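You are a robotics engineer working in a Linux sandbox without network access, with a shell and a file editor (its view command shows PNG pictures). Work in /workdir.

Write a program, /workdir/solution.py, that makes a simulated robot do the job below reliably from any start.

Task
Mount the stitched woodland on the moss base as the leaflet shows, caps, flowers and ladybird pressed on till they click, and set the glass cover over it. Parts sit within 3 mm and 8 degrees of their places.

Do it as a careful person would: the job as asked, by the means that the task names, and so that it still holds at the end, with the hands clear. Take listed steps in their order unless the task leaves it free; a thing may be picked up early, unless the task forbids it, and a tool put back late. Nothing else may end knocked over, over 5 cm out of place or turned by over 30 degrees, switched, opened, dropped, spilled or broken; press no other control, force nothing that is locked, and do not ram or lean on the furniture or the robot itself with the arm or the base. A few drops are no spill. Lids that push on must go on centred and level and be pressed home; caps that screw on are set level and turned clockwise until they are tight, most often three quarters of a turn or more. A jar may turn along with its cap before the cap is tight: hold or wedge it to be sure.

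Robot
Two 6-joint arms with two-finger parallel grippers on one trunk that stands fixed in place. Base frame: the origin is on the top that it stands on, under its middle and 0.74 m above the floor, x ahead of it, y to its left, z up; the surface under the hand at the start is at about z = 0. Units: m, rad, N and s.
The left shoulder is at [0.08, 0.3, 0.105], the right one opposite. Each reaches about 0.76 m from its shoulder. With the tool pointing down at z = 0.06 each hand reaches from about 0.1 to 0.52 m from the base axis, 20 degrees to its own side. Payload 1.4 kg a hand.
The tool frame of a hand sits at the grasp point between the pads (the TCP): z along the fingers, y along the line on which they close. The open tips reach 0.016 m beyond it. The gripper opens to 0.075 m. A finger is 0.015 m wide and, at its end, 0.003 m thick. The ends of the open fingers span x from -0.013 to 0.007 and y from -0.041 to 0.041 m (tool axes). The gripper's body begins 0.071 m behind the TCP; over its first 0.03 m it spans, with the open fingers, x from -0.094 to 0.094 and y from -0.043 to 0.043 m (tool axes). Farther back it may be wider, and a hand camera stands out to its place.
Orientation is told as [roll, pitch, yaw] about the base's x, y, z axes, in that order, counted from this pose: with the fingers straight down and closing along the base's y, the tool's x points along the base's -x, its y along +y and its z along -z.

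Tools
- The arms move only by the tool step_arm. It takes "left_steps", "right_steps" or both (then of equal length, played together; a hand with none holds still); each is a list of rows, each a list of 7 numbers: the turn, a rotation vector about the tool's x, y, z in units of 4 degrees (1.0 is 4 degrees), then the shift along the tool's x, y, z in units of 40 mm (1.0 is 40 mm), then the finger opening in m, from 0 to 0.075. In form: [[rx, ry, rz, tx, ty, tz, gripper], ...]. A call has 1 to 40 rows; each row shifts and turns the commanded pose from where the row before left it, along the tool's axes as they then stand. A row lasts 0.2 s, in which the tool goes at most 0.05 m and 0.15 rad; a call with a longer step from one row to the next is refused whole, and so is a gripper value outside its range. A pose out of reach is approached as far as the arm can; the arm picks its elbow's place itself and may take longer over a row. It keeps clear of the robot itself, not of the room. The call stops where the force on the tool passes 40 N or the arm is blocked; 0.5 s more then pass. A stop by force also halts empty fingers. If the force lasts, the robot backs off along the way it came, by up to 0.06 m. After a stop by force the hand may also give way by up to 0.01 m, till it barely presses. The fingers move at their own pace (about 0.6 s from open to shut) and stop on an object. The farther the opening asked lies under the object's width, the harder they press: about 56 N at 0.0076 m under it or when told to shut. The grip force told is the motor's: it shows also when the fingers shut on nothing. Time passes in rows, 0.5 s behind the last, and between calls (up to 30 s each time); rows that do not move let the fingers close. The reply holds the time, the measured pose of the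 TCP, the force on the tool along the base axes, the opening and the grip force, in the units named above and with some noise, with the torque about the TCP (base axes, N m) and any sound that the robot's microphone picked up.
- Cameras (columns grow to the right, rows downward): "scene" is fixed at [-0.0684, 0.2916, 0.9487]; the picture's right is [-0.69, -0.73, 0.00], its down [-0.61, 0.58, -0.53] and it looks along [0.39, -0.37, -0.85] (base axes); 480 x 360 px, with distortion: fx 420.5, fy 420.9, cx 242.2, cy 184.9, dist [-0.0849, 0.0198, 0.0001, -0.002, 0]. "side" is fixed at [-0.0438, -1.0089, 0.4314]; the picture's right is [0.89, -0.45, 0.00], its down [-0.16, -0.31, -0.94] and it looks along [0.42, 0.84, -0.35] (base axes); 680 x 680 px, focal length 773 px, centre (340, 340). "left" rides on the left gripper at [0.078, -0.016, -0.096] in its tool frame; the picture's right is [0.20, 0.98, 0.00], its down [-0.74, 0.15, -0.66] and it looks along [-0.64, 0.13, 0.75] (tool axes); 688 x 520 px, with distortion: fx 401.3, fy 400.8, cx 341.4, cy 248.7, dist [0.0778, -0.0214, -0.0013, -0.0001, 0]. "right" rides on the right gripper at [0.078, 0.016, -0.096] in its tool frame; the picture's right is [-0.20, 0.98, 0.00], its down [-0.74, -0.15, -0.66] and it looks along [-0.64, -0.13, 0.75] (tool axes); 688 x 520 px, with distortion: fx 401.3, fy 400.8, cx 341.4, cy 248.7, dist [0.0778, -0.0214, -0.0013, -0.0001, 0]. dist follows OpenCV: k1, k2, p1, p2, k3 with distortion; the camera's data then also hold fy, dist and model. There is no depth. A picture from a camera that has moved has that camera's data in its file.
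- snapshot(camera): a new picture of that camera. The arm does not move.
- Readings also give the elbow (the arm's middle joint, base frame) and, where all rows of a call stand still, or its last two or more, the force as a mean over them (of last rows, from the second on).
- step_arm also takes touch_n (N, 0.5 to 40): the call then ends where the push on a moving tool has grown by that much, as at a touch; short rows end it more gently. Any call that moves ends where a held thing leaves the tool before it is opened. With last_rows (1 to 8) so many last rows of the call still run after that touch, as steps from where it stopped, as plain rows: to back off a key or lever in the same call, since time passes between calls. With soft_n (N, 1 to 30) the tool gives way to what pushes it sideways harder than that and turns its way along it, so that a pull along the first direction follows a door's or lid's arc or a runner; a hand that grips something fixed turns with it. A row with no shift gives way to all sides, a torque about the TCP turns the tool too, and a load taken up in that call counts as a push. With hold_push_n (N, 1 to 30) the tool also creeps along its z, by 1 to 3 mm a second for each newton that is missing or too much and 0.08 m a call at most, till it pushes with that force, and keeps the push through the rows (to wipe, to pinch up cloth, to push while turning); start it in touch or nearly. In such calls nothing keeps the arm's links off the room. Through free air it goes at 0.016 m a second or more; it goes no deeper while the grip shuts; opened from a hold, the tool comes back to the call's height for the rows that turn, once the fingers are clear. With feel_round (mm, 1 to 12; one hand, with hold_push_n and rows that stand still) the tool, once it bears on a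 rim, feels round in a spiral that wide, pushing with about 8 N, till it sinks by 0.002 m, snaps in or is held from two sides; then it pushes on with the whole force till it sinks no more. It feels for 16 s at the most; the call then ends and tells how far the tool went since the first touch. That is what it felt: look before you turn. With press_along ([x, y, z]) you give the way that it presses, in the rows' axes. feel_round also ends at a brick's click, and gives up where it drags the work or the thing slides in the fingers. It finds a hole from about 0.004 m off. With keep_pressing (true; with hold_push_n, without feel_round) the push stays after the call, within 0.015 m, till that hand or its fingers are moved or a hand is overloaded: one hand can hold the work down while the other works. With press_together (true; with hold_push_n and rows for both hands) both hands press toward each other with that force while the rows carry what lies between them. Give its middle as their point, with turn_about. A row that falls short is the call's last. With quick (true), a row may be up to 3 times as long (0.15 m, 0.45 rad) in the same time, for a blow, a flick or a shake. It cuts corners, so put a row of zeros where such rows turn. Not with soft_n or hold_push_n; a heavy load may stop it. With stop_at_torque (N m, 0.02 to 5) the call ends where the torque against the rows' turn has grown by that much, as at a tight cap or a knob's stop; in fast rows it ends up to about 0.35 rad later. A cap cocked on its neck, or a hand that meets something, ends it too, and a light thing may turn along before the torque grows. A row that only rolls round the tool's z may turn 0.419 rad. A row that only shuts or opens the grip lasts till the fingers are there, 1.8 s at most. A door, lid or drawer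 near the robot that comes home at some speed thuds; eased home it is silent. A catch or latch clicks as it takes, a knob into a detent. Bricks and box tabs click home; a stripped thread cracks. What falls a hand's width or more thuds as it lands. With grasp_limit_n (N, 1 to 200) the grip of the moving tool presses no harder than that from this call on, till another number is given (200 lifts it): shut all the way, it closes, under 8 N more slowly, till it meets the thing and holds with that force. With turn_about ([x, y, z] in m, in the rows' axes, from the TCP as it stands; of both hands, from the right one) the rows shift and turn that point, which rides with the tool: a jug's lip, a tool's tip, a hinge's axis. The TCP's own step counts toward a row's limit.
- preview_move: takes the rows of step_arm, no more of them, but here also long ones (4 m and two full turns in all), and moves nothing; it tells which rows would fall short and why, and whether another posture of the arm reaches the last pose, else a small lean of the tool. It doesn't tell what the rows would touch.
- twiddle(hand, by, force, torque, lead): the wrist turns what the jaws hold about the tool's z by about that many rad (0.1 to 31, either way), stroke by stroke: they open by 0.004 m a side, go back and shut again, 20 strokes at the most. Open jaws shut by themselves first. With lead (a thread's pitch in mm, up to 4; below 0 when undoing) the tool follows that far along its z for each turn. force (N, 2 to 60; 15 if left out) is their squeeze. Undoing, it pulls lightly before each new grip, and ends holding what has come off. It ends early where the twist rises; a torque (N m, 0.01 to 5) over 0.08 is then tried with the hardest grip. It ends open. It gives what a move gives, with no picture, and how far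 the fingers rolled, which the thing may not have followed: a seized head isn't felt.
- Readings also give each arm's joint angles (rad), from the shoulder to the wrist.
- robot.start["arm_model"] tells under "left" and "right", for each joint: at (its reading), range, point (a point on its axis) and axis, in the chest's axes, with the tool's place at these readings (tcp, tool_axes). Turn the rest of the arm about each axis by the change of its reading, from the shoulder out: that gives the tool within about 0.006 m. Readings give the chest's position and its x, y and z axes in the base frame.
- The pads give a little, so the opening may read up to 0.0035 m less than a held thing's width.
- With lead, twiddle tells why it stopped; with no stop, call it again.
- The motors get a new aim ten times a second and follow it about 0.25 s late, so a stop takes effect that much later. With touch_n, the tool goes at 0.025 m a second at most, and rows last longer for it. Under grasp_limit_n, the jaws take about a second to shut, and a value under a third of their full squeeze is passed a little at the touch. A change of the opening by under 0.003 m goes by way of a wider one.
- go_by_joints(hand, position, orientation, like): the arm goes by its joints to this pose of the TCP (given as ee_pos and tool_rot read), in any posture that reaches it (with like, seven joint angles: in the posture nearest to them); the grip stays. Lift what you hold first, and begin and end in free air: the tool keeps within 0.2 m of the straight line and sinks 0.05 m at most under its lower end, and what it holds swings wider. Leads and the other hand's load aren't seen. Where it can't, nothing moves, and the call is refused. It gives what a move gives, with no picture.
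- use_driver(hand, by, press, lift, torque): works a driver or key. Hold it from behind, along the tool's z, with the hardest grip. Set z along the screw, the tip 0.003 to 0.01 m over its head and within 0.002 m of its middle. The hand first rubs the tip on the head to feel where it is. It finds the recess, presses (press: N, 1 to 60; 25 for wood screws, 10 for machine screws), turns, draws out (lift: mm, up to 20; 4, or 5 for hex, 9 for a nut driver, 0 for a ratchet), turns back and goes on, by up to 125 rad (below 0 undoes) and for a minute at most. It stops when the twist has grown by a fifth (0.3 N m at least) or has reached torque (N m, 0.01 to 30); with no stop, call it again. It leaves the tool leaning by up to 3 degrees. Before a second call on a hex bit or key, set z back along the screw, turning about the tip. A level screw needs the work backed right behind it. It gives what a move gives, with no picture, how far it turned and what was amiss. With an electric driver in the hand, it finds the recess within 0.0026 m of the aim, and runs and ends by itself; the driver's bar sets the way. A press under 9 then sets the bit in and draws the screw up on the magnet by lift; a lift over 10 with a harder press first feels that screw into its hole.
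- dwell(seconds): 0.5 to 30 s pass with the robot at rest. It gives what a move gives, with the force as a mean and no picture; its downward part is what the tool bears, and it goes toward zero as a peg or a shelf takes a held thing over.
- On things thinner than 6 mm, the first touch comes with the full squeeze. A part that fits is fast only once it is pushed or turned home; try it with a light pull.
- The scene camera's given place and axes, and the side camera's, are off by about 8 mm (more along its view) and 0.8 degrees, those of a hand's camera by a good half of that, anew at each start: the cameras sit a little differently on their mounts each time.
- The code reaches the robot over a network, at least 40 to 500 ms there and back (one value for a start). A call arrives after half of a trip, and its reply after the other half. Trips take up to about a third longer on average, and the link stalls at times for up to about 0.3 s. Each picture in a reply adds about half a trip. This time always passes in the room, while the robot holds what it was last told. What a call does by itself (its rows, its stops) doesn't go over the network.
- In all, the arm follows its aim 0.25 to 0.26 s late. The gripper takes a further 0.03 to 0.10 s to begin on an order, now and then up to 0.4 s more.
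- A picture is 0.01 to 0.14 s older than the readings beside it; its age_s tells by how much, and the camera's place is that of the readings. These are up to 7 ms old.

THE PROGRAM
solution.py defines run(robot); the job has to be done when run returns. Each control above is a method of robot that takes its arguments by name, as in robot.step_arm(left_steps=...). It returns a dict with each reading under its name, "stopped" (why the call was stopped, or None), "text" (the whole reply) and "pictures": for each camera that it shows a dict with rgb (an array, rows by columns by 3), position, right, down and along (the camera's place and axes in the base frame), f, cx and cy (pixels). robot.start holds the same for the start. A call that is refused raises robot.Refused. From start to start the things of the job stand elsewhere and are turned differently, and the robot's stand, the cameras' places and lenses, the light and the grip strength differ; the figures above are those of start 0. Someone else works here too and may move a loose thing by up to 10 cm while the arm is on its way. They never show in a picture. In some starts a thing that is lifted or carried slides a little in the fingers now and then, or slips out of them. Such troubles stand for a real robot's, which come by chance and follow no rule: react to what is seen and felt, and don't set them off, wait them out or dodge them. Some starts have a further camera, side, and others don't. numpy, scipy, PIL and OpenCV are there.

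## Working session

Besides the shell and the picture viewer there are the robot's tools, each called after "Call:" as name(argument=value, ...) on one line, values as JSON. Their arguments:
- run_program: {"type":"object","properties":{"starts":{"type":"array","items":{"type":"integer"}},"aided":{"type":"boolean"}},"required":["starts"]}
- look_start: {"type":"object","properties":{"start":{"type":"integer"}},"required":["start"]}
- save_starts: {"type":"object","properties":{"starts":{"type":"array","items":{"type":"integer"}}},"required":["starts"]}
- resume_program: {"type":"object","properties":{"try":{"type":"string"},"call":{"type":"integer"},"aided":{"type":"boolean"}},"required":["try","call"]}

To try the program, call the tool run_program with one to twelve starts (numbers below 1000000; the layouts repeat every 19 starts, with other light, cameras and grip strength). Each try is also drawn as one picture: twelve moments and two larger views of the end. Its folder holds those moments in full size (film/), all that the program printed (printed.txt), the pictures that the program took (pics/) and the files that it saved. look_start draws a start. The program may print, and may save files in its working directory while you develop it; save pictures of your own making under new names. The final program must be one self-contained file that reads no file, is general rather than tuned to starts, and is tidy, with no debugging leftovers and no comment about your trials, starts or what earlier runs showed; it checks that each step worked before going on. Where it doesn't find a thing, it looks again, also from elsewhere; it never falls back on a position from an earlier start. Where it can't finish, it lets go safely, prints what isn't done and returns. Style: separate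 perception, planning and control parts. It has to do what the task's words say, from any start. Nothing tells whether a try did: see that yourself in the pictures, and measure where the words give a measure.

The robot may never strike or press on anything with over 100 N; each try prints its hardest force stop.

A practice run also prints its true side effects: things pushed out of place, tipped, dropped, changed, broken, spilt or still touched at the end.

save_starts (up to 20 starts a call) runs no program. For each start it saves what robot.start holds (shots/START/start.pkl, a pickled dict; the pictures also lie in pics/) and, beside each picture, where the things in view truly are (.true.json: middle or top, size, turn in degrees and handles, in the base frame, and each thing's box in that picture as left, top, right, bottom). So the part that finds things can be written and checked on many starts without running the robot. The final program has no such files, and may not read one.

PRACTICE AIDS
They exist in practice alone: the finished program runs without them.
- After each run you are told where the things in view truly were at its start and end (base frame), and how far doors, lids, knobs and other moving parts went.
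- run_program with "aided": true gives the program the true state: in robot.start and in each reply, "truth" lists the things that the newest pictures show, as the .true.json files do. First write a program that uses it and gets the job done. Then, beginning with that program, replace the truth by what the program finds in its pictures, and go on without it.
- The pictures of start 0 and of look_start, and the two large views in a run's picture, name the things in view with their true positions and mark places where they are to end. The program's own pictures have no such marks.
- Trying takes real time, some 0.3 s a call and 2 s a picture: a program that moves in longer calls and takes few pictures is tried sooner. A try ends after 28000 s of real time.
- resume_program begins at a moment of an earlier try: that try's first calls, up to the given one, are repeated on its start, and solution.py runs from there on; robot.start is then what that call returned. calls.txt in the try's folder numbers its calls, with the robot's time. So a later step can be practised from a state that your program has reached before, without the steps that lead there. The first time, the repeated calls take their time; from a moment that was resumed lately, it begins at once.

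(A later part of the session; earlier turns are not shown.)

```bash
cd /workdir && cat src/50_parts.py src/52_surroundings.py
```

```text
# =============================================================================================
# Perception: the poses of the parts
# =============================================================================================

# How well a pose is known beforehand: shifts (mm) and turns (degrees) about x, y and z.
ON_GROUND = np.array([30, 30, 3, 8, 8, 60])
NEARLY_KNOWN = np.array([2.5, 2.5, 1.5, 1.5, 1.5, 3])
IN_HAND = np.array([2, 0.7, 2, 2, 5, 2])
SEATED = np.array([0.4, 0.4, 0.2, 0.5, 0.5, 0.5])
RING_HEIGHT, RING_THICKNESS = 1.5 * MM, 5.5 * MM


def ring_outline(view, pose):
    """The two edges of the cover's brass ring, in the form of outline()."""
    spokes = turn_z(np.arange(60) * np.pi / 30)[:, :3, 0]
    ring = spokes * COVER_RADIUS + Z * RING_HEIGHT
    across = unit(np.cross(np.cross(Z, spokes), ring - apply(inverse(pose), view.eye)))
    points = np.vstack([ring + side * across * RING_THICKNESS / 2 for side in (1, -1)])
    pixels = view.project(apply(pose, points))
    return (points, pixels, unit(pixels - np.roll(pixels, len(ring), 0)),
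            np.full(len(points), MATERIAL["brass"]))


def outline(view, shape, pose):
    """Points on the visible edges of a shape's pieces, their pixels, normals and materials."""
    eye_height = apply(inverse(pose), view.eye)[2]
    pieces = []
    for material, corners in shape.pieces:
        pixels = view.project(apply(pose, corners))
        if material == OTHER or not view.contains(pixels, -400).all():
            continue
        hull = cv2.convexHull(pixels.astype(np.float32), returnPoints=False)[:, 0]
        sides = pixels[np.roll(hull, -1)] - pixels[hull]
        normals = unit(sides[:, ::-1] * [1, -1])
        run = np.r_[0, np.cumsum(norm(sides, axis=1))]
        places = np.interp(np.arange(1, run[-1], 2 + run[-1] / 80), run, np.arange(len(run)))
        side, along = places.astype(int), places[:, None] % 1
        points = corners[hull[side]] * (1 - along) + corners[np.roll(hull, -1)[side]] * along
        depth = max(corners[:, 2].min() - eye_height, eye_height - corners[:, 2].max())
        pieces.append((material, depth, points, normals[side],
                       normals, np.sum(normals * pixels[hull], 1)))
    edges = [ring_outline(view, pose) if shape.kind == "cover" else
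             (np.zeros((0, 3)), np.zeros((0, 2)), np.zeros((0, 2)), np.zeros(0, int))]
    for material, depth, points, normals, own, _ in pieces:
        pixels = view.project(apply(pose, points))
        shown = np.ones(len(points), bool)
        for other, other_depth, _, _, walls, offsets in pieces:
            if walls is not own and (other == material or other_depth < depth):
                shown &= ((pixels + normals) @ walls.T - offsets).max(1) > 0.5
                shown &= (pixels @ walls.T - offsets).max(1) > (0 if other == material else 1.5)
        edges.append((points[shown], pixels[shown], normals[shown], np.full(shown.sum(), material)))
    return [np.concatenate(column) for column in zip(*edges)]


def find_edges(view, shape, pose, reach):
    """How far out the picture has its edge at each point of the outline; NaN for no edge.

    Points at which something else may hide the shape are left out.
    """
    points, pixels, normals, materials = outline(view, shape, pose)
    steps = np.linspace(-reach, reach, 17)
    share = view.share(materials[:, None], pixels[:, None] + normals[:, None] * steps[:, None])
    inner, outer = share[:, :-1], share[:, 1:]
    places = steps[:-1] + (inner - 0.5) / np.maximum(inner - outer, 1e-3) * reach / 8
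    places = np.where((inner >= 0.5) & (outer < 0.5), places, np.inf)
    misses = np.take_along_axis(places, abs(places).argmin(1)[:, None], 1)[:, 0]
    found = np.isfinite(misses)
    beyond = view.material_at(pixels + normals * np.where(found, misses + 2.5, -1)[:, None])
    free = (beyond < ROBOT) | np.isin(beyond, materials)
    return points[free], normals[free], np.where(found, misses, np.nan)[free]


def fit_pose(shape, views, guess, doubt, axes=np.eye(3), reaches=(8, 4, 2, 2)):
    """The pose near the guess at which the shape's outline lies on the edges in the views.

    doubt is the spread of the guess along the axes, and reaches are how far (mm) edges are
    sought in each round.  Each view may be a little off as a whole, and its edges a little wide.
    """
    pose = guess
    for reach in reaches:
        middle = apply(pose, shape.middle)
        so_far = np.r_[(middle - apply(guess, shape.middle)) @ axes / MM,
                       turn_vector(pose @ inverse(guess)) @ axes / DEG, np.zeros(3 * len(views))]
        stiffness = np.r_[doubt, np.ravel([(view.doubt, view.doubt, 0.25) for view in views])] ** -2.0
        slopes, misses, scales = [], [], []
        for k, view in enumerate(views):
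            pixels = max(reach * MM * view.focal[0] / norm(middle - view.eye), 3)
            points, normals, miss = find_edges(view, shape, pose, pixels)
            found = ~np.isnan(miss)
            points, normals = apply(pose, points[found]), normals[found]
            moved = view.project(points[:, None] + np.eye(4, 3) * MM)
            gradient = np.einsum("nij,nj->ni", moved[:, :3] - moved[:, 3:], normals)
            slope = np.zeros((len(points), len(stiffness)))
            slope[:, :3] = gradient @ axes
            slope[:, 3:6] = np.cross(points - middle, gradient) @ axes * DEG / MM
            slope[:, 6 + 3 * k:9 + 3 * k] = np.c_[normals, np.ones(len(points))]
            slopes.append(slope)
            misses.append(miss[found])
            scales.append(np.full(len(points), pixels / 7))
        slope, miss, scale = map(np.concatenate, (slopes, misses, scales))
        move = np.zeros(len(stiffness))
        for leniency in (3, 1.5, 1, 1):
            weighted = slope.T / (1 + ((miss - slope @ move) / (leniency * scale)) ** 2)
            move = np.linalg.solve(weighted @ slope + np.diag(stiffness),
                                   weighted @ miss - stiffness * so_far)
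        pose = shift(axes @ move[:3] * MM) @ about(middle, turn(axes @ move[3:6] * DEG)) @ pose
    return pose


def agreement(shape, views, pose):
    """The share of the shape's outline that lies on edges in the views, from 0 to 1."""
    misses = np.concatenate([[], *(find_edges(view, shape, pose, 4)[2] for view in views)])
    return np.nansum(1 - (misses / 4) ** 2) / (len(misses) + 5)


def fit_held(shape, views, tool, hold):
    """The pose of a held shape, which may have swung round between the pads, and its agreement."""
    fits = []
    for swing in DEG * np.array([0, -20, 20, -45, 45]):
        guess = tool @ about(0.011 * Z, turn_y(swing)) @ hold
        pose = fit_pose(shape, views, guess, IN_HAND, tool[:3, :3], (6, 3, 1.5, 1.5))
        fits.append((pose, agreement(shape, views, pose) - 0.08 * bool(swing)))
        if fits[-1][1] > 0.55:
            break
    return max(fits, key=lambda fit: fit[1])


def clearest_views(views, shape, pose, count):
    """The views that show a place best, from directions that differ."""
    probes = apply(pose, shape.balls[:, :3])
    if shape.kind == "cover":
        probes = apply(pose, shape.corners[:24])
    lines = np.array([view.eye for view in views]) - probes.mean(0)
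    worth = np.array([np.mean(view.material_at(view.project(probes)) != ROBOT) ** 2
                      for view in views]) / norm(lines, axis=1)
    chosen = []
    while len(chosen) < count and worth.max() > 0.05:
        best = worth.argmax()
        chosen.append(views[best])
        worth *= np.minimum(0.4 + angle_between(lines, lines[best]), 1)
        worth[best] = 0
    return chosen


def guess_poses(scene, shape, views, count):
    """Rough resting poses of a shape that put its pieces on patches of their materials."""
    material = [m for m, _ in shape.pieces if MATERIALS[m] not in ("wood", "brass")][-1]
    corners = np.vstack([corners for m, corners in shape.pieces if m == material])
    guesses = []
    for k, rest in enumerate(shape.rests):
        turned = turn_z(np.arange(1 if k == 0 and shape.is_round else 24) * np.pi / 12) @ rest
        centres = apply(turned, corners.mean(0))
        for level in (0, HOLDER_HEIGHT, BASE_HEIGHT):
            sunk = k == 0 and level > 0 and shape.has_peg
            height = level - sunk * PEG_LENGTH + centres[0, 2]
            spots = np.vstack([view.on_level(view.blobs[material], height) for view in views])
            _, first = np.unique(np.rint(spots / (4 * MM)), axis=0, return_index=True)
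            spots = spots[first][norm(spots[first], axis=1) < 0.85]
            spots = spots[scene.ground_distance(spots * [1, 1, 0] + Z * level) < 0.02]
            guesses.append((shift(spots[:, None] - centres) @ turned).reshape(-1, 4, 4))
    guesses = np.concatenate(guesses)
    probes = [(m, c.mean(0) + 0.33 * np.ptp(c, axis=0) * way)
              for m, c in shape.pieces for way in (X, -X, Z, -Z)]
    materials, points = (np.array(column) for column in zip(*probes))
    points = apply(guesses, points)
    own = np.isin(np.arange(len(MATERIALS)), materials)
    hits, looks = np.zeros(len(guesses)), np.full(len(guesses), len(probes) / 2)
    for view in views:
        near = view.contains(view.project(points[:, 0]), -60)
        seen = view.material_at(view.project(points[near]))
        hits[near] += own[seen].sum(1) + (seen == materials).sum(1)
        looks[near] += (own[seen] | (seen < ROBOT)).sum(1)
    score, best = hits / looks, []
    while len(best) < count and len(score) and score.max() > 0.6:
        k = score.argmax()
        best.append(guesses[k])
        score[norm(points - points[k], axis=-1)[:, 2::4].max(1) < 0.3 * shape.height] = 0
    if shape.kind == "snail":
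        best += [pose @ shift(-5 * MM * X) @ turn_z(np.pi) for pose in best[:2]]
    return best


def guess_cover(views):
    """The place on the table at which most brass lies on a circle of the cover's size."""
    pitch = 4 * MM
    votes = np.zeros((300, 600), np.float32)
    corner = np.array([-0.2, -1.2, 0])
    for view in views:
        pixels = 2 * np.argwhere(view.labels == MATERIAL["brass"])[:, ::-1] + 0.5
        cells = np.rint((view.on_level(pixels, RING_HEIGHT) - corner) / pitch)[:, :2]
        cells = cells[np.all((cells >= 0) & (cells < votes.shape), 1)].astype(int)
        votes[cells[:, 0], cells[:, 1]] += 1
    ring = np.exp(-((norm(square_grid(0.11, pitch), axis=-1) - COVER_RADIUS) / pitch) ** 2)
    score = cv2.filter2D(np.sqrt(votes), -1, ring, borderType=cv2.BORDER_CONSTANT)
    return shift(corner + pitch * np.r_[np.unravel_index(score.argmax(), score.shape), 0])


def find_parts(scene, parts, views):
    """Gives those of the parts a pose that the views show resting somewhere.

    Returns the places where the others may be.
    """
    candidates = []
    for part in parts:
        shape = part.shape
        cover = shape.kind == "cover"
        for guess in [guess_cover(views)] if cover else guess_poses(scene, shape, views, 6):
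            some = clearest_views(views, shape, guess, 6)
            if some:
                pose = fit_pose(shape, some, guess, ON_GROUND)
                unlikely = 0.05 * (pose[2, 2] < 0.8 and not shape.has_peg) + 0.25 / len(some) ** 2
                candidates.append((agreement(shape, some, pose) - unlikely, part, pose))
    candidates.sort(key=lambda candidate: -candidate[0])
    hints = {}
    for score, part, pose in candidates:
        if part.pose is None and score > 0.2 and not scene.is_taken(part.shape, pose):
            if score > 0.45:
                part.pose = pose
            else:
                hints.setdefault(part, apply(pose, part.shape.middle))
    return list(hints.values())


def is_well_seen(part, views):
    """Whether the views that agree on the part are near enough and far enough apart to fix it."""
    lines = [view.eye - part.middle for view in clearest_views(views, part.shape, part.pose, 6)
             if agreement(part.shape, [view], part.pose) > 0.3]
    knowledge = sum(((np.eye(3) - np.outer(unit(line), unit(line))) / (line @ line) for line in lines),
                    np.zeros((3, 3)))
    return np.linalg.eigvalsh(knowledge)[0] > 2


# =============================================================================================
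# Perception: the base, the holder and what else stands about
# =============================================================================================

FARTHEST = 0.72                      # the arms stay within this distance ahead


def material_votes(views, points, material):
    """For each point, in how many views it lies on the material, and in how many on other ground."""
    hits, misses = np.zeros((2,) + points.shape[:-1], np.float32)
    for view in views:
        seen = view.material_at(view.project(points))
        hits += seen == material
        misses += (seen < ROBOT) & (seen != material)
    return hits, misses


def guess_place(views, material, height, radius):
    """The rough middle of the large thing that is of the material; None if it does not show."""
    pitch = 8 * MM
    grid = square_grid(0.9, pitch)[:, 100:200] + Z * height
    hits, misses = material_votes(views, grid, material)
    disc = (norm(square_grid(radius, pitch), axis=-1) <= radius).astype(np.float32)
    score = cv2.filter2D((hits - misses) / (hits + misses + 0.5), -1, disc / disc.sum())
    return grid.reshape(-1, 3)[score.argmax()] if score.max() > 0.25 else None


def find_holder(views):
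    """The pose of the board in which the tall parts stand; None if there is none."""
    near = guess_place(views, HOLDER, HOLDER_HEIGHT, 0.13)
    if near is None:
        return None
    grid = square_grid(0.22, 2 * MM) + near
    inside = np.ones(grid.shape[:2], bool)
    for points in (grid, grid * [1, 1, 0]):
        hits, misses = material_votes(views, points, HOLDER)
        inside &= hits > 4 * misses
    inside = cv2.morphologyEx(inside.astype(np.uint8), cv2.MORPH_OPEN, np.ones((5, 5)))
    _, labels, stats, _ = cv2.connectedComponentsWithStats(inside)
    if len(stats) < 2:
        return None
    points = grid[labels == 1 + stats[1:, cv2.CC_STAT_AREA].argmax()][:, :2]
    middle, size, angle = cv2.minAreaRect((points / MM).astype(np.float32))
    return shift(np.r_[middle, 0] * MM) @ turn_z((angle + 90 * (size[0] > size[1])) * DEG)


def table_cells():
    indices = np.moveaxis(np.indices(CLUTTER_CELLS[:2] + (1,))[..., 0], 0, -1)
    return CLUTTER_CORNER + CLUTTER_PITCH * indices


def unknown_clutter():
    """Heights that things at the back of the table are not expected to pass."""
    return np.interp(table_cells()[..., 0], [0.46, 0.6, FARTHEST - 0.01, FARTHEST],
                     [0, 0.19, 0.27, 0.45])


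def map_clutter(views):
    """Heights up to which each cell of the table may be taken by things that are not of the kit.

    A point is free if the cameras have seen the table or the kit through it.
    """
    cells = table_cells()
    heights = np.zeros(CLUTTER_CELLS[:2])
    x, y = cells[..., 0], cells[..., 1]
    taken = (x > 0.04) & ((x > 0.115) | (abs(y) > 0.42))
    levels = np.r_[0.01:0.06:0.01, 0.06:0.31:0.02]
    for level, above in zip(levels, levels[1:]):
        points = cells[taken] + Z * level
        through, blocked = np.zeros((2, len(points)))
        for view in views:
            seen = view.material_at(view.project(points))
            downward = view.eye[2] - level > 0.25 * norm(points - view.eye, axis=1)
            through += (seen != OTHER) & (seen != ROBOT) & downward
            blocked += seen == OTHER
        taken[taken] = through < 1 + (blocked > 3)
        heights[taken] = above
    return np.where(x > FARTHEST, 0.45, np.minimum(heights, leaflet_slope(heights > 0)))


def leaflet_slope(taken):
    """Limits to the heights of cells: what covers much of the table is a leaflet, and leans back."""
    large = cv2.morphologyEx(taken.astype(np.uint8), cv2.MORPH_OPEN, np.ones((13, 1))) > 0
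    large &= np.arange(len(taken))[:, None] * CLUTTER_PITCH + CLUTTER_CORNER[0] > 0.42
    return np.where(large, 0.01 + 1.5 * CLUTTER_PITCH * np.cumsum(large, 0), np.inf)


MOSS_PITCH = 0.5 * MM


def moss_picture(view, pose, base, half):
    """The moss as seen from straight above, and where it is in plain view."""
    pixels = view.project(apply(base, square_grid(half, MOSS_PITCH)), pose)
    grey = np.log(sample(view.rgb[..., 1], pixels).astype(np.float32) + 16)
    return grey - cv2.blur(grey, (15, 15)), view.material_at(pixels) == BASE


def learn_moss(calibration):
    """A picture of the empty moss in the base's frame, from the steepest views of it."""
    base, pictures = calibration.base, []
    for view, seen, pixels in sorted(calibration.sockets,
                                     key=lambda s: -unit(s[0].eye - base[:3, 3])[2])[:12]:
        pose = resect(view, apply(base, SOCKETS[seen]), pixels, 1.0)
        pictures.append(moss_picture(view, pose, base, MOSS_RADIUS))
    grey, shown = (np.array(column, np.float32) for column in zip(*pictures))
    return (grey * shown).sum(0) / np.maximum(shown.sum(0), 1)


def match_moss(view, base, moss):
    """The camera's pose according to the moss's pattern, given the base's; None without a match."""
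    pose, half = view.pose, 16
    for search in (10, 3):
        grey, shown = moss_picture(view, pose, base, MOSS_RADIUS + search * MOSS_PITCH)
        points, moves = [], []
        for i, j in itertools.product(range(half + 2, len(moss) - half, 24), repeat=2):
            point = np.array([j - len(moss) // 2, i - len(moss) // 2, 0]) * MOSS_PITCH
            window = np.s_[i - half:i + half + 2 * search + 1, j - half:j + half + 2 * search + 1]
            if norm(point) < MOSS_RADIUS - 0.011 and shown[window].mean() > 0.95:
                score, move = best_match(grey[window],
                                         moss[i - half:i + half + 1, j - half:j + half + 1])
                if score > 0.55:
                    points.append(point)
                    moves.append(np.r_[move, 0] * MOSS_PITCH)
        if len(points) < 10:
            return None
        pixels = view.project(apply(base, np.add(points, moves)), pose)
        points = apply(base, np.array(points))
        pose = resect(view, points, pixels, 2.0)
    return pose if np.sum(norm(view.project(points, pose) - pixels, axis=1) < 1) >= 10 else None


def refind_base(view, near, moss):
    """The rough pose of a base whose middle is near the point, at any heading; None if unseen."""
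    grey, shown = moss_picture(view, view.pose, shift(near), MOSS_RADIUS + 0.025)
    grey = cv2.pyrDown(grey * cv2.erode(shown.astype(np.float32), np.ones((15, 15))))
    disc = norm(square_grid(MOSS_RADIUS, MOSS_PITCH), axis=-1) < MOSS_RADIUS - 5 * MM
    template, matches = cv2.pyrDown(moss * disc), []
    for angle in np.arange(0, 360, 1.5):
        rotation = cv2.getRotationMatrix2D((len(template) // 2,) * 2, -angle, 1)
        score, move = best_match(grey, cv2.warpAffine(template, rotation, template.shape))
        matches.append((score, shift(near + np.r_[move, 0] * 2 * MOSS_PITCH) @ turn_z(angle * DEG)))
    score, pose = max(matches, key=lambda match: match[0])
    return pose if score > 0.2 else None
```

```bash
cd /workdir && cat src/60_paths.py src/62_grips.py
```

```text
# =============================================================================================
# Planning: free space, paths and points of view
# =============================================================================================

JOINT_MARGIN = 0.05
TRAVEL_GAP = 0.02
JOINT_LEVERS = np.array([0.45, 0.45, 0.35, 0.26, 0.2, 0.14])


class Trouble(Exception):
    """A step could not be planned, or did not turn out as planned."""


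class NoWay(Trouble):
    """There is no free path."""


class Lost(Trouble):
    """A part is not where it was believed to be."""


class BaseMoved(Trouble):
    """The base is not where it was believed to be."""


class Space:
    """The room that one hand, in the given state, has among everything else."""

    def __init__(self, scene, hand, ignore=(), other="as it stands"):
        self.scene, self.hand = scene, hand
        self.groups = [placed(part.pose, part.shape.balls) for part in scene.resting()
                       if part not in ignore]
        other = scene.other(hand) if other == "as it stands" else other
        if other is not None:
            balls = other.balls(other.q)
            links = sum(map(len, LINK_BALLS))
            self.groups += [balls[:-links], balls[-links:] + [0, 0, 0, 0.01]]
        self.bounds = []
        for group in self.groups:
            middle = (group[:, :3].min(0) + group[:, :3].max(0)) / 2
            self.bounds.append((middle, np.max(norm(group[:, :3] - middle, axis=1) + group[:, 3])))

    def gaps(self, balls, ground_slack=0.0):
        """For each ball, its gap to the nearest obstacle; exact up to a few centimetres."""
        flat = balls.reshape(-1, 4)
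        gaps = np.minimum(self.scene.ground_distance(flat[:, :3]) + ground_slack,
                          self.scene.fixed_distance(flat[:, :3])) - flat[:, 3]
        centres, reach = flat[:, :3].copy(), flat[:, 3] + 1.5 * TRAVEL_GAP
        squares = np.sum(centres ** 2, 1)
        for group, (middle, radius) in zip(self.groups, self.bounds):
            near = np.flatnonzero(squares - centres @ (2 * middle) + middle @ middle
                                  < (radius + reach) ** 2)
            for some in np.array_split(near, 1 + len(near) // 4000):
                gaps[some] = np.minimum(gaps[some], ball_gaps(flat[some], group))
        return gaps.reshape(balls.shape[:-1])

    def margins(self, postures):
        """For each row of joint angles, the arm's least gap to anything and its least height."""
        result = np.full((len(postures), 2), -1.0)
        valid = np.flatnonzero(joint_room(postures) > 0)
        for some in np.array_split(valid, 1 + len(valid) // 300):
            if len(some):
                balls = self.hand.balls(postures[some])
                gaps = np.minimum(self.gaps(balls).min(-1), self_gap(self.hand.side, postures[some]))
                result[some] = np.c_[gaps, (balls[..., 2] - balls[..., 3]).min(-1)]
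        return result

    def clearance(self, postures):
        return self.margins(postures)[:, 0]

    def postures(self, tools):
        """Joint angles for the tool poses, NaN where they come too near the joints' ends."""
        q = self.hand.kinematics.motors(tools)
        return np.where((joint_room(q) > JOINT_MARGIN)[..., None], q, np.nan)


def plan_path(space, goal, rng):
    """Corners of a path in joint space from where the hand is to the goal (a lazy roadmap).

    Away from its ends, the path keeps a gap to everything and runs above all loose parts.
    """
    ends = np.array([space.hand.q, goal])
    ends[0] = np.clip(ends[0], JOINT_LOW + 0.002, JOINT_HIGH - 0.002)
    end_margins = space.margins(ends) - 2 * MM

    def passable(a, b, strictness):
        way = np.linspace(a, b, 3 + int(abs(b - a) @ JOINT_LEVERS / 0.02))
        from_ends = norm((way[:, None] - ends) * JOINT_LEVERS, axis=-1)[..., None]
        needed = np.minimum(np.array([TRAVEL_GAP, 0.11]) * (0.4 + 0.6 * strictness),
                            (end_margins + from_ends * [0.2, 0.25] * strictness).min(1))
        return all(np.all(space.margins(way[k::3]) >= needed[k::3]) for k in (1, 2, 0))

    if passable(*ends, 1.0):
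        return [goal]
    for count, spread, strictness in ((40, 0.3, 1.0), (100, 0.5, 0.5), (200, 0.6, 0.1)):
        tools = space.hand.kinematics.tool(ends)
        backed = [shift(Z * up) @ tools @ shift(-Z * back)
                  for up, back in ((0.04, 0), (0.1, 0), (0, 0.03), (0, 0.06), (0, 0.1))]
        raised = [ends - [0, lift, bend, 0, 0, 0]
                  for lift, bend in ((0.15, 0), (0.35, 0), (0, 0.4), (0.3, 0.4))]
        between = ends[0] + (ends[1] - ends[0]) * np.clip(rng.uniform(-0.3, 1.3, (count, 1)), 0, 1)
        scattered = between + rng.normal([0, -0.7, -0.5, 0, 0, 0], 1, (count, 6)) * spread
        nodes = np.vstack([space.postures(np.concatenate(backed)), *raised, scattered])
        nodes = nodes[joint_room(nodes) > JOINT_MARGIN]
        free = space.clearance(nodes) > min(TRAVEL_GAP, end_margins[:, 0].min() + 5 * MM)
        nodes = np.vstack([ends, nodes[free]])
        lengths = norm((nodes[:, None] - nodes) * JOINT_LEVERS, axis=-1) + 0.05
        checked = set()
        for _ in range(2 * count):
            before = dijkstra(lengths, indices=0, return_predecessors=True)[1]
            if before[1] < 0:
                break
            route = [1]
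            while route[0] != 0:
                route.insert(0, before[route[0]])
            for edge in zip(route, route[1:]):
                if edge not in checked and not passable(*nodes[list(edge)], strictness):
                    lengths[edge] = lengths[edge[::-1]] = np.inf
                    break
                checked.add(edge)
            else:
                return list(nodes[route[1:]])
    raise NoWay(f"no free way for the {space.hand.name} hand")


def hidden_share(eyes, targets, balls):
    """For each eye, the share of the target points that the balls hide from it."""
    hidden = np.zeros((len(targets), len(eyes)), bool)
    for row, target in zip(hidden, targets):
        lines, offsets = eyes - target, balls[:, :3] - target
        along = np.clip(unit(lines) @ offsets.T, 0, norm(lines, axis=1)[:, None])
        squares = np.sum(offsets ** 2, 1) - 2 * along * (unit(lines) @ offsets.T) + along ** 2
        row[:] = np.any(squares < (balls[:, 3] + 1.5 * MM) ** 2, 1)
    return hidden.mean(0)


def next_place(scene, views, hints, tried, near):
    """Where to look next for a part: at a hint, or else where the table has been seen least."""
    def tries(points):
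        return np.exp(-(cdist(points, np.reshape(tried, (-1, 3))) / 0.06) ** 2).sum(1)

    if hints and tries(np.array(hints)).min() < 1.5:
        return hints[tries(np.array(hints)).argmin()]
    cells = table_cells()[::2, ::2].reshape(-1, 3)
    cells = cells[(cells[:, 0] > 0) & (norm(abs(cells) - 0.3 * Y, axis=1) < 0.75)]
    cells = cells[scene.clutter_distance(cells + 0.05 * Z) > 0]
    seen = sum(view.material_at(view.project(cells)) != ROBOT for view in views) + 2 * tries(cells)
    near, spread = (scene.base[:3, 3], 0.4) if near is None else (near, 0.12)
    return cells[np.argmin(seen + norm(cells - near, axis=1) / spread)]


def plan_looks(space, targets, liking, rng, distances, ignore=(), count=8000):
    """Postures from which the camera sees the target points, best first.

    liking rates the vectors from the targets to the camera; higher is better.  The parts to
    ignore are those that are looked at.
    """
    hand, middle = space.hand, np.mean(targets, 0)
    around = (turn_z(rng.uniform(-np.pi, np.pi, count))
              @ turn_y(np.pi / 2 + np.arcsin(rng.uniform(0.05, 1, count)))
              @ shift(-Z * rng.uniform(*distances, (count, 1)))
              @ turn_z(rng.uniform(-np.pi, np.pi, count)))
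    # The camera aims past the targets, which then show above the finger tips.
    cameras = shift(middle) @ around @ turn_x(-rng.uniform(0.15, 0.35, count))
    postures = space.postures(cameras @ inverse(hand.kinematics.mount))
    valid = ~np.isnan(postures[:, 0])
    eyes, postures = cameras[valid, :3, 3], postures[valid]
    score = liking(eyes - middle) - 0.3 * norm((postures - hand.q) * JOINT_LEVERS, axis=1)
    other = space.scene.other(hand)
    screens = Space(space.scene, hand, ignore, replace(other, load=None)).groups
    score -= 3 * hidden_share(eyes, targets, np.vstack(screens))
    for some in np.array_split(np.argsort(-score), 1 + len(score) // 40):
        yield from postures[some][space.clearance(postures[some]) > TRAVEL_GAP]


# =============================================================================================
# Planning: grips, and how a part gets from where it lies to its seat
# =============================================================================================

GRIP_PITCHES = DEG * np.r_[-160, -140, -125, -110:111:10, 125, 140, 160, 180]
HANDOVER_COST, SET_DOWN_COST = 4.0, 3.0
FINGER_CORNERS = MM * np.array([[x, y, 16] for x in (-3.5, 6.5) for y in (0, 3)])


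@dataclass(eq=False)
class Grip:
    """A way of holding a shape."""
    pose: np.ndarray                 # the tool's pose in the shape's frame
    width: float
    cost: float = 0.0                # how poorly it holds
    mounting_cost: float = 0.0       # how poorly it serves to put the part in its seat


@dataclass(eq=False)
class Reach:
    """How a hand takes or leaves a part in some grip at some place."""
    cost: float = np.inf
    tool: np.ndarray = None
    opening: float = FULL_OPENING


def grip_places(shape):
    """Where the pads may close on a shape: x, z, turn about z, width (mm, degrees), two costs."""
    top = shape.height / MM
    return {
        "acorn": [(0, 21.5, 0, 19.4, 0, 0), (0, 31, 0, 16.8, 0.6, 0), (0, 4, 0, 8, 0.3, np.inf)],
        "stalk": [(0, z, 0, 13.3, 0.01 * (top - z), 0) for z in np.arange(top - 14, 30, -16)]
                 + [(0, 15, 0, 17, 0.5, 1), (0, 4, 0, 8, 0.5, np.inf)],
        "stem": [(0, z, 0, 9.8, 0, 0) for z in {28, top - 25}]
                + [(0, top - 14, 0, 13.2, 0.5, 0), (0, 4, 0, 8, 0.5, np.inf)],
        "fern": [(0, z, 0, 4.6, 0.004 * z, 0) for z in (38, 50, top - 18)]
                + [(0, z, 90, 20, 0, 0) for z in (16, 19.5)]
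                + [(0, 18, 0, 12, 0, 0), (0, 3, 0, 5, 0.3, np.inf)],
        "snail": [(-2.5, 27, a, 13.4, 0, 0) for a in (0, 180)]
                 + [(0, 4.5, a, 14 if a % 180 else 5, 0.3, np.inf) for a in (0, 90, 180, 270)]
                 + [(-2.2, 28, a, 19, 1.0, 1.0) for a in (90, 270)],
        "cap": [(0, 7, 0, 2 * shape.corners[:, 0].max() / MM, 0, 0)],
        "flower": [(0, 11, 0, 28.6, 0, 0), (0, 4, 0, 22, 1.5, 1.0)],
        "ladybird": [(0, 7, 0, 18, 0, 0)],
        "cover": [(0, 168, 0, 27, 0, 0)],
    }[shape.kind]


@lru_cache(maxsize=None)
def grips_of(shape):
    """The grips in which the pads close on the intended place and nothing else is in the way."""
    grips, radii = [], shape.balls[:, 3]
    depth = 5 * MM if shape.kind == "cover" else 11 * MM
    for (x, z, spin, width, *costs), pitch in itertools.product(grip_places(shape), GRIP_PITCHES):
        pose = (shift(MM * np.array([x, 0, z])) @ turn_z(spin * DEG) @ turn_y(pitch) @ TOOL_DOWN
                @ shift(-Z * depth))
        across, side, along = apply(inverse(pose), shape.balls[:, :3]).T
        between = (along < 0.016) & (across < 0.008) & (across > along - 0.02)
        body = hand_balls(0, width * MM + 2 * MM)
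        if np.all((abs(side) + radii)[between] < (width / 2 + 1.8) * MM) \
                and shape.gaps(placed(pose, body[body[:, 2] < -0.03])).min() > 0:
            grips.append(Grip(pose, width * MM, *costs))
    return grips


def spins_of(shape, loose=False):
    """The turns about its own axis that leave a shape as it is.

    With loose, also those that closing fingers undo.
    """
    if shape.is_round:
        return turn_z(np.arange(24) * np.pi / 12)
    slack = np.array([0, -7, 7, -14, 14] if loose else [0]) * DEG
    return turn_z(np.r_[slack, slack + np.pi] if shape.kind == "fern" else slack)


def approach_of(shape):
    """The step along the fingers from a grip to where they are clear of the shape."""
    return -Z * min(0.032, shape.height + 6 * MM)


def entry_of(shape):
    """How far above its seat a shape begins to engage."""
    return MM * (12 if shape.has_peg else {"ladybird": 4, "cover": 16}.get(shape.kind, 7))


def nearest_alike(shape, seat, pose):
    """Of the poses in which the shape looks as it does at the seat, the one nearest to the pose."""
    if shape.is_round:
        upright = turn_onto(pose[:3, 2], seat[:3, 2]) @ pose
        return seat @ turn_z(heading(inverse(seat) @ upright))
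    return max(seat @ spins_of(shape), key=lambda alike: alike[:3, 0] @ pose[:3, 0])


def lift_of(shape):
    """The step up from its seat to where a shape is clear."""
    return Z * (0.145 if shape.kind == "cover" else 0.026 if shape.has_peg else 0.018)


def plan_reaches(scene, hand, part, pose, grips, ignore=()):
    """For each grip, the best way of taking or leaving the part at the pose."""
    shape, space = part.shape, Space(scene, hand, [part, *ignore], other=None)
    spins = spins_of(shape, loose=pose is part.pose)
    askew = 0 if shape.is_round else 4 * abs(spins[:, 1, 0])
    foot = scene.ground_distance(apply(pose, shape.corners)).min()
    foot = foot if abs(foot) < 8 * MM else 0

    # Finger tips that would meet the ground take the part less deeply.
    tools = pose @ spins @ np.array([grip.pose for grip in grips])[:, None]
    backs = np.zeros(tools.shape[:2])
    for grip, some, back in zip(grips, tools, backs):
        corners = FINGER_CORNERS + Y * (grip.width / 2 + 4 * MM)
        heights = scene.ground_distance(apply(some, np.vstack([corners, corners * [1, -1, 1]])))
        back[:] = np.maximum(foot - heights.min(1), 0) / np.maximum(-some[:, 2, 2], 0.1)
    tools = tools @ shift(-Z * backs[..., None])
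    stages = [tools @ shift(share * approach_of(shape)) for share in (0, 0.5, 1)]
    postures = space.postures(np.stack(stages + [shift(lift_of(shape)) @ tools], 2))
    costs = (np.arccos(-tools[..., 2, 2].clip(-1, 1)) ** 2 * 0.8 + (backs / (2.5 * MM)) ** 2 + askew
             + 0.08 / np.maximum(joint_room(postures).min(-1), 1e-6))
    reaches = [Reach() for _ in grips]
    for k, grip in enumerate(grips):
        valid = np.flatnonzero((costs[k] < 9) & (backs[k] < 3.6 * MM) & (tools[k, :, 2, 2] < 0.1))
        if len(valid):
            q = postures[k, valid]
            balls = replace(hand, load=None, opening=grip.width + 7 * MM).balls(q)
            doubt = 0.04 * (norm(balls[..., :3] - balls[..., :1, :3], axis=-1) - grip.width).clip(0)
            gaps = (space.gaps(balls, 4 * MM - foot) - doubt).min(-1)
            gap = np.minimum(gaps, self_gap(hand.side, q)).min(1)
            total = costs[k, valid] + grip.cost + 4 * MM / np.maximum(gap, 1e-6)
            j = total.argmin()
            if gap[j] > MM:
                reaches[k] = Reach(total[j], tools[k, valid[j]],
                                   grip.width + 6 * MM + min(gap[j], 7 * MM))
    return reaches


def costs_of(reaches):
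    return np.array([reach.cost for reach in reaches])


def pairing_costs(shape, side, grip):
    """For one hand's grip, how awkward each grip and spin of the other hand is at the same time."""
    grips, spins = grips_of(shape), spins_of(shape)
    first = placed(grip.pose, hand_balls(side, grip.width + 6 * MM))
    costs = np.full((len(grips), len(spins)), np.inf)
    for k, second in enumerate(grips):
        tools = spins @ second.pose
        apart = tools[:, :3, 2] @ grip.pose[:3, 2] < 0.2
        if shape.is_round:
            apart[1::2] = False
        if apart.any():
            balls = np.vstack([hand_balls(-side, second.width)[:2 * len(FINGER_BALLS)],
                               hand_balls(-side, second.width + 0.016)])
            doubt = 0.2 * np.maximum(-balls[:, 2] - 0.01, 0)
            gap = np.maximum((ball_gaps(placed(tools[apart], balls), first) - doubt).min(1), 1e-6)
            costs[k, apart] = np.where(gap > 3 * MM, second.cost + 0.01 / gap, np.inf)
    return costs


def plan_meeting(scene, giver, offset, rng):
    """A posture of the giver, in mid-air, at which the other tool can be at the offset from its own."""
    taker = replace(scene.other(giver), opening=FULL_OPENING)
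    count = 6000
    tools = (shift(rng.uniform([0.2, -0.15, 0.14], [0.5, 0.15, 0.38], (count, 3)))
             @ turn_z(rng.uniform(-np.pi, np.pi, count)) @ turn_y(np.arccos(rng.uniform(-1, 1, count)))
             @ turn_z(rng.uniform(-np.pi, np.pi, count)))[:, None]
    spaces = Space(scene, giver, other=None), Space(scene, taker, other=None)
    stages = shift([0 * Z, -0.035 * Z])
    giving, taking = spaces[0].postures(tools @ stages), spaces[1].postures(tools @ offset @ stages)
    room = np.minimum(joint_room(giving), joint_room(taking)).min(1)
    for k in np.argsort(-room)[:60]:
        if room[k] > 0.1 and spaces[0].clearance(giving[k]).min() > TRAVEL_GAP \
                and spaces[1].clearance(taking[k]).min() > TRAVEL_GAP:
            return giving[k, 0]
    return None


def free_spots(scene, part, rest, hands, rng, shun=None):
    """Resting poses on the table, clear of other things and handy for the hands, best first."""
    count = 800
    spots = (shift(rng.uniform([0.12, -0.7, 0], [0.55, 0.7, 0], (count, 3)))
             @ turn_z(rng.uniform(-np.pi, np.pi, count)) @ rest)
    places = apply(spots, part.shape.middle)
    room = np.minimum(
        Space(scene, hands[0], [part], other=None).gaps(placed(spots, part.shape.balls), np.inf).min(1),
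        scene.table_room(apply(spots, part.shape.corners[::3])).min(1))
    cost = np.max([abs(norm((places - swivel_point(hand.side))[:, :2], axis=1) - 0.3)
                   for hand in hands], 0) - 5 * np.minimum(room, 0.035)
    if shun is not None:
        cost -= 3 * np.minimum(norm(places - shun, axis=1), 0.12 + part.shape.height)
    order = np.argsort(cost)
    return spots[order[room[order] > 0.012]]


@dataclass
class Route:
    """The first stage of a part's way: who takes it how, and what is done with it then."""
    cost: float = np.inf
    hand: Hand = None
    grip: Grip = None
    pick: Reach = None
    spot: np.ndarray = None          # where it is set down, if so
    takers: list = None              # the grips in which the other hand may take it over, if so


class RoutePlanner:
    """Finds the cheapest way to bring a part from where it is, held or not, to its seat."""

    def __init__(self, scene, part, rng, ignore=()):
        self.scene, self.part, self.rng, self.ignore = scene, part, rng, ignore
        self.grips, self.best = grips_of(part.shape), Route()
        self.mounting = lru_cache(self.mounting)

    def costs(self, hand, pose, grips):
        return costs_of(plan_reaches(self.scene, hand, self.part, pose, grips, self.ignore))

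    def mounting(self, hand, grip=None):
        grips = [grip] if grip else self.grips
        return (self.costs(hand, self.scene.seat(self.part), grips)
                + [grip.mounting_cost for grip in grips])

    def offer(self, route, cost, **details):
        if route.cost + cost < self.best.cost:
            self.best = replace(route, cost=route.cost + cost, **details)

    def beginnings(self):
        """The ways in which a hand has, or can get, hold of the part, cheapest first."""
        part, routes = self.part, []
        for hand in self.scene.hands.values():
            if hand.load is part:
                return [Route(0.0, hand, replace(hand.grip, pose=inverse(hand.hold), cost=0.0))]
        for hand in self.scene.hands.values():
            picks = plan_reaches(self.scene, hand, part, part.pose, self.grips, self.ignore)
            routes += [Route(pick.cost + self.rng.uniform(0, 0.5 * part.failures), hand, grip, pick)
                       for grip, pick in zip(self.grips, picks) if pick.cost < np.inf]
        return sorted(routes, key=lambda route: route.cost)

    def plan(self):
        routes = self.beginnings()
        for route in routes:
            self.offer(route, self.mounting(route.hand)[self.grips.index(route.grip)] if route.pick
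                       else self.mounting(route.hand, route.grip)[0])
        distinct = {(route.hand, route.grip.width, round(route.grip.pose[2, 0])): route
                    for route in routes[::-1]}
        for route in sorted(distinct.values(), key=lambda route: route.cost)[:6]:
            self.try_set_down(route)
            self.try_handover(route)
        return self.best

    def try_set_down(self, route):
        """Offers to stand the part on the table, to be taken anew by either hand."""
        shape = self.part.shape
        detour = SET_DOWN_COST + 60 * shape.height * shape.has_peg
        if shape.has_peg and shape.height > 0.05:
            return
        for hand in self.scene.hands.values():
            if route.cost + detour < self.best.cost - 1 > self.mounting(hand).min() + detour:
                for spot in free_spots(self.scene, self.part, np.eye(4), [route.hand, hand],
                                       self.rng)[:3 if shape.is_round else 8]:
                    down = self.costs(route.hand, spot, [route.grip])[0]
                    if down < np.inf:
                        onward = self.costs(hand, spot, self.grips) + self.mounting(hand)
                        self.offer(route, detour + down / 2 + onward.min(), spot=spot)

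    def try_handover(self, route):
        """Offers to pass the part to the other hand, which mounts it or passes it back."""
        shape, hand, other = self.part.shape, route.hand, self.scene.other(route.hand)
        if shape.kind == "cover" or route.cost + HANDOVER_COST + 1 > self.best.cost:
            return
        taking = pairing_costs(shape, hand.side, route.grip)
        onward = self.mounting(other).copy()
        if (taking.min(1) + onward).min() > HANDOVER_COST + 2:
            for k in np.argsort(taking.min(1))[:14]:
                back = pairing_costs(shape, other.side, self.grips[k]).min(1) + self.mounting(hand)
                onward[k] = min(onward[k], HANDOVER_COST + back.min())
        totals = HANDOVER_COST + taking + onward[:, None]
        order = [np.unravel_index(k, totals.shape) for k in np.argsort(totals, None)[:12]]
        self.offer(route, totals.min(), takers=[
            replace(self.grips[k], pose=spins_of(shape)[spin] @ self.grips[k].pose)
            for k, spin in order if totals[k, spin] < np.inf])

    def plan_aside(self, shun):
        """The cheapest way to put the part, resting as it does, down well away from a point."""
        part = self.part
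        rest = min(part.shape.rests, key=lambda rest: abs(rest[2, 2] - part.pose[2, 2])
                   + 0.1 * abs(rest[2, 1] - part.pose[2, 1]))
        for route in self.beginnings()[:4]:
            for spot in free_spots(self.scene, part, rest, [route.hand], self.rng, shun)[:4]:
                self.offer(route, self.costs(route.hand, spot, [route.grip])[0], spot=spot)
        return self.best
```

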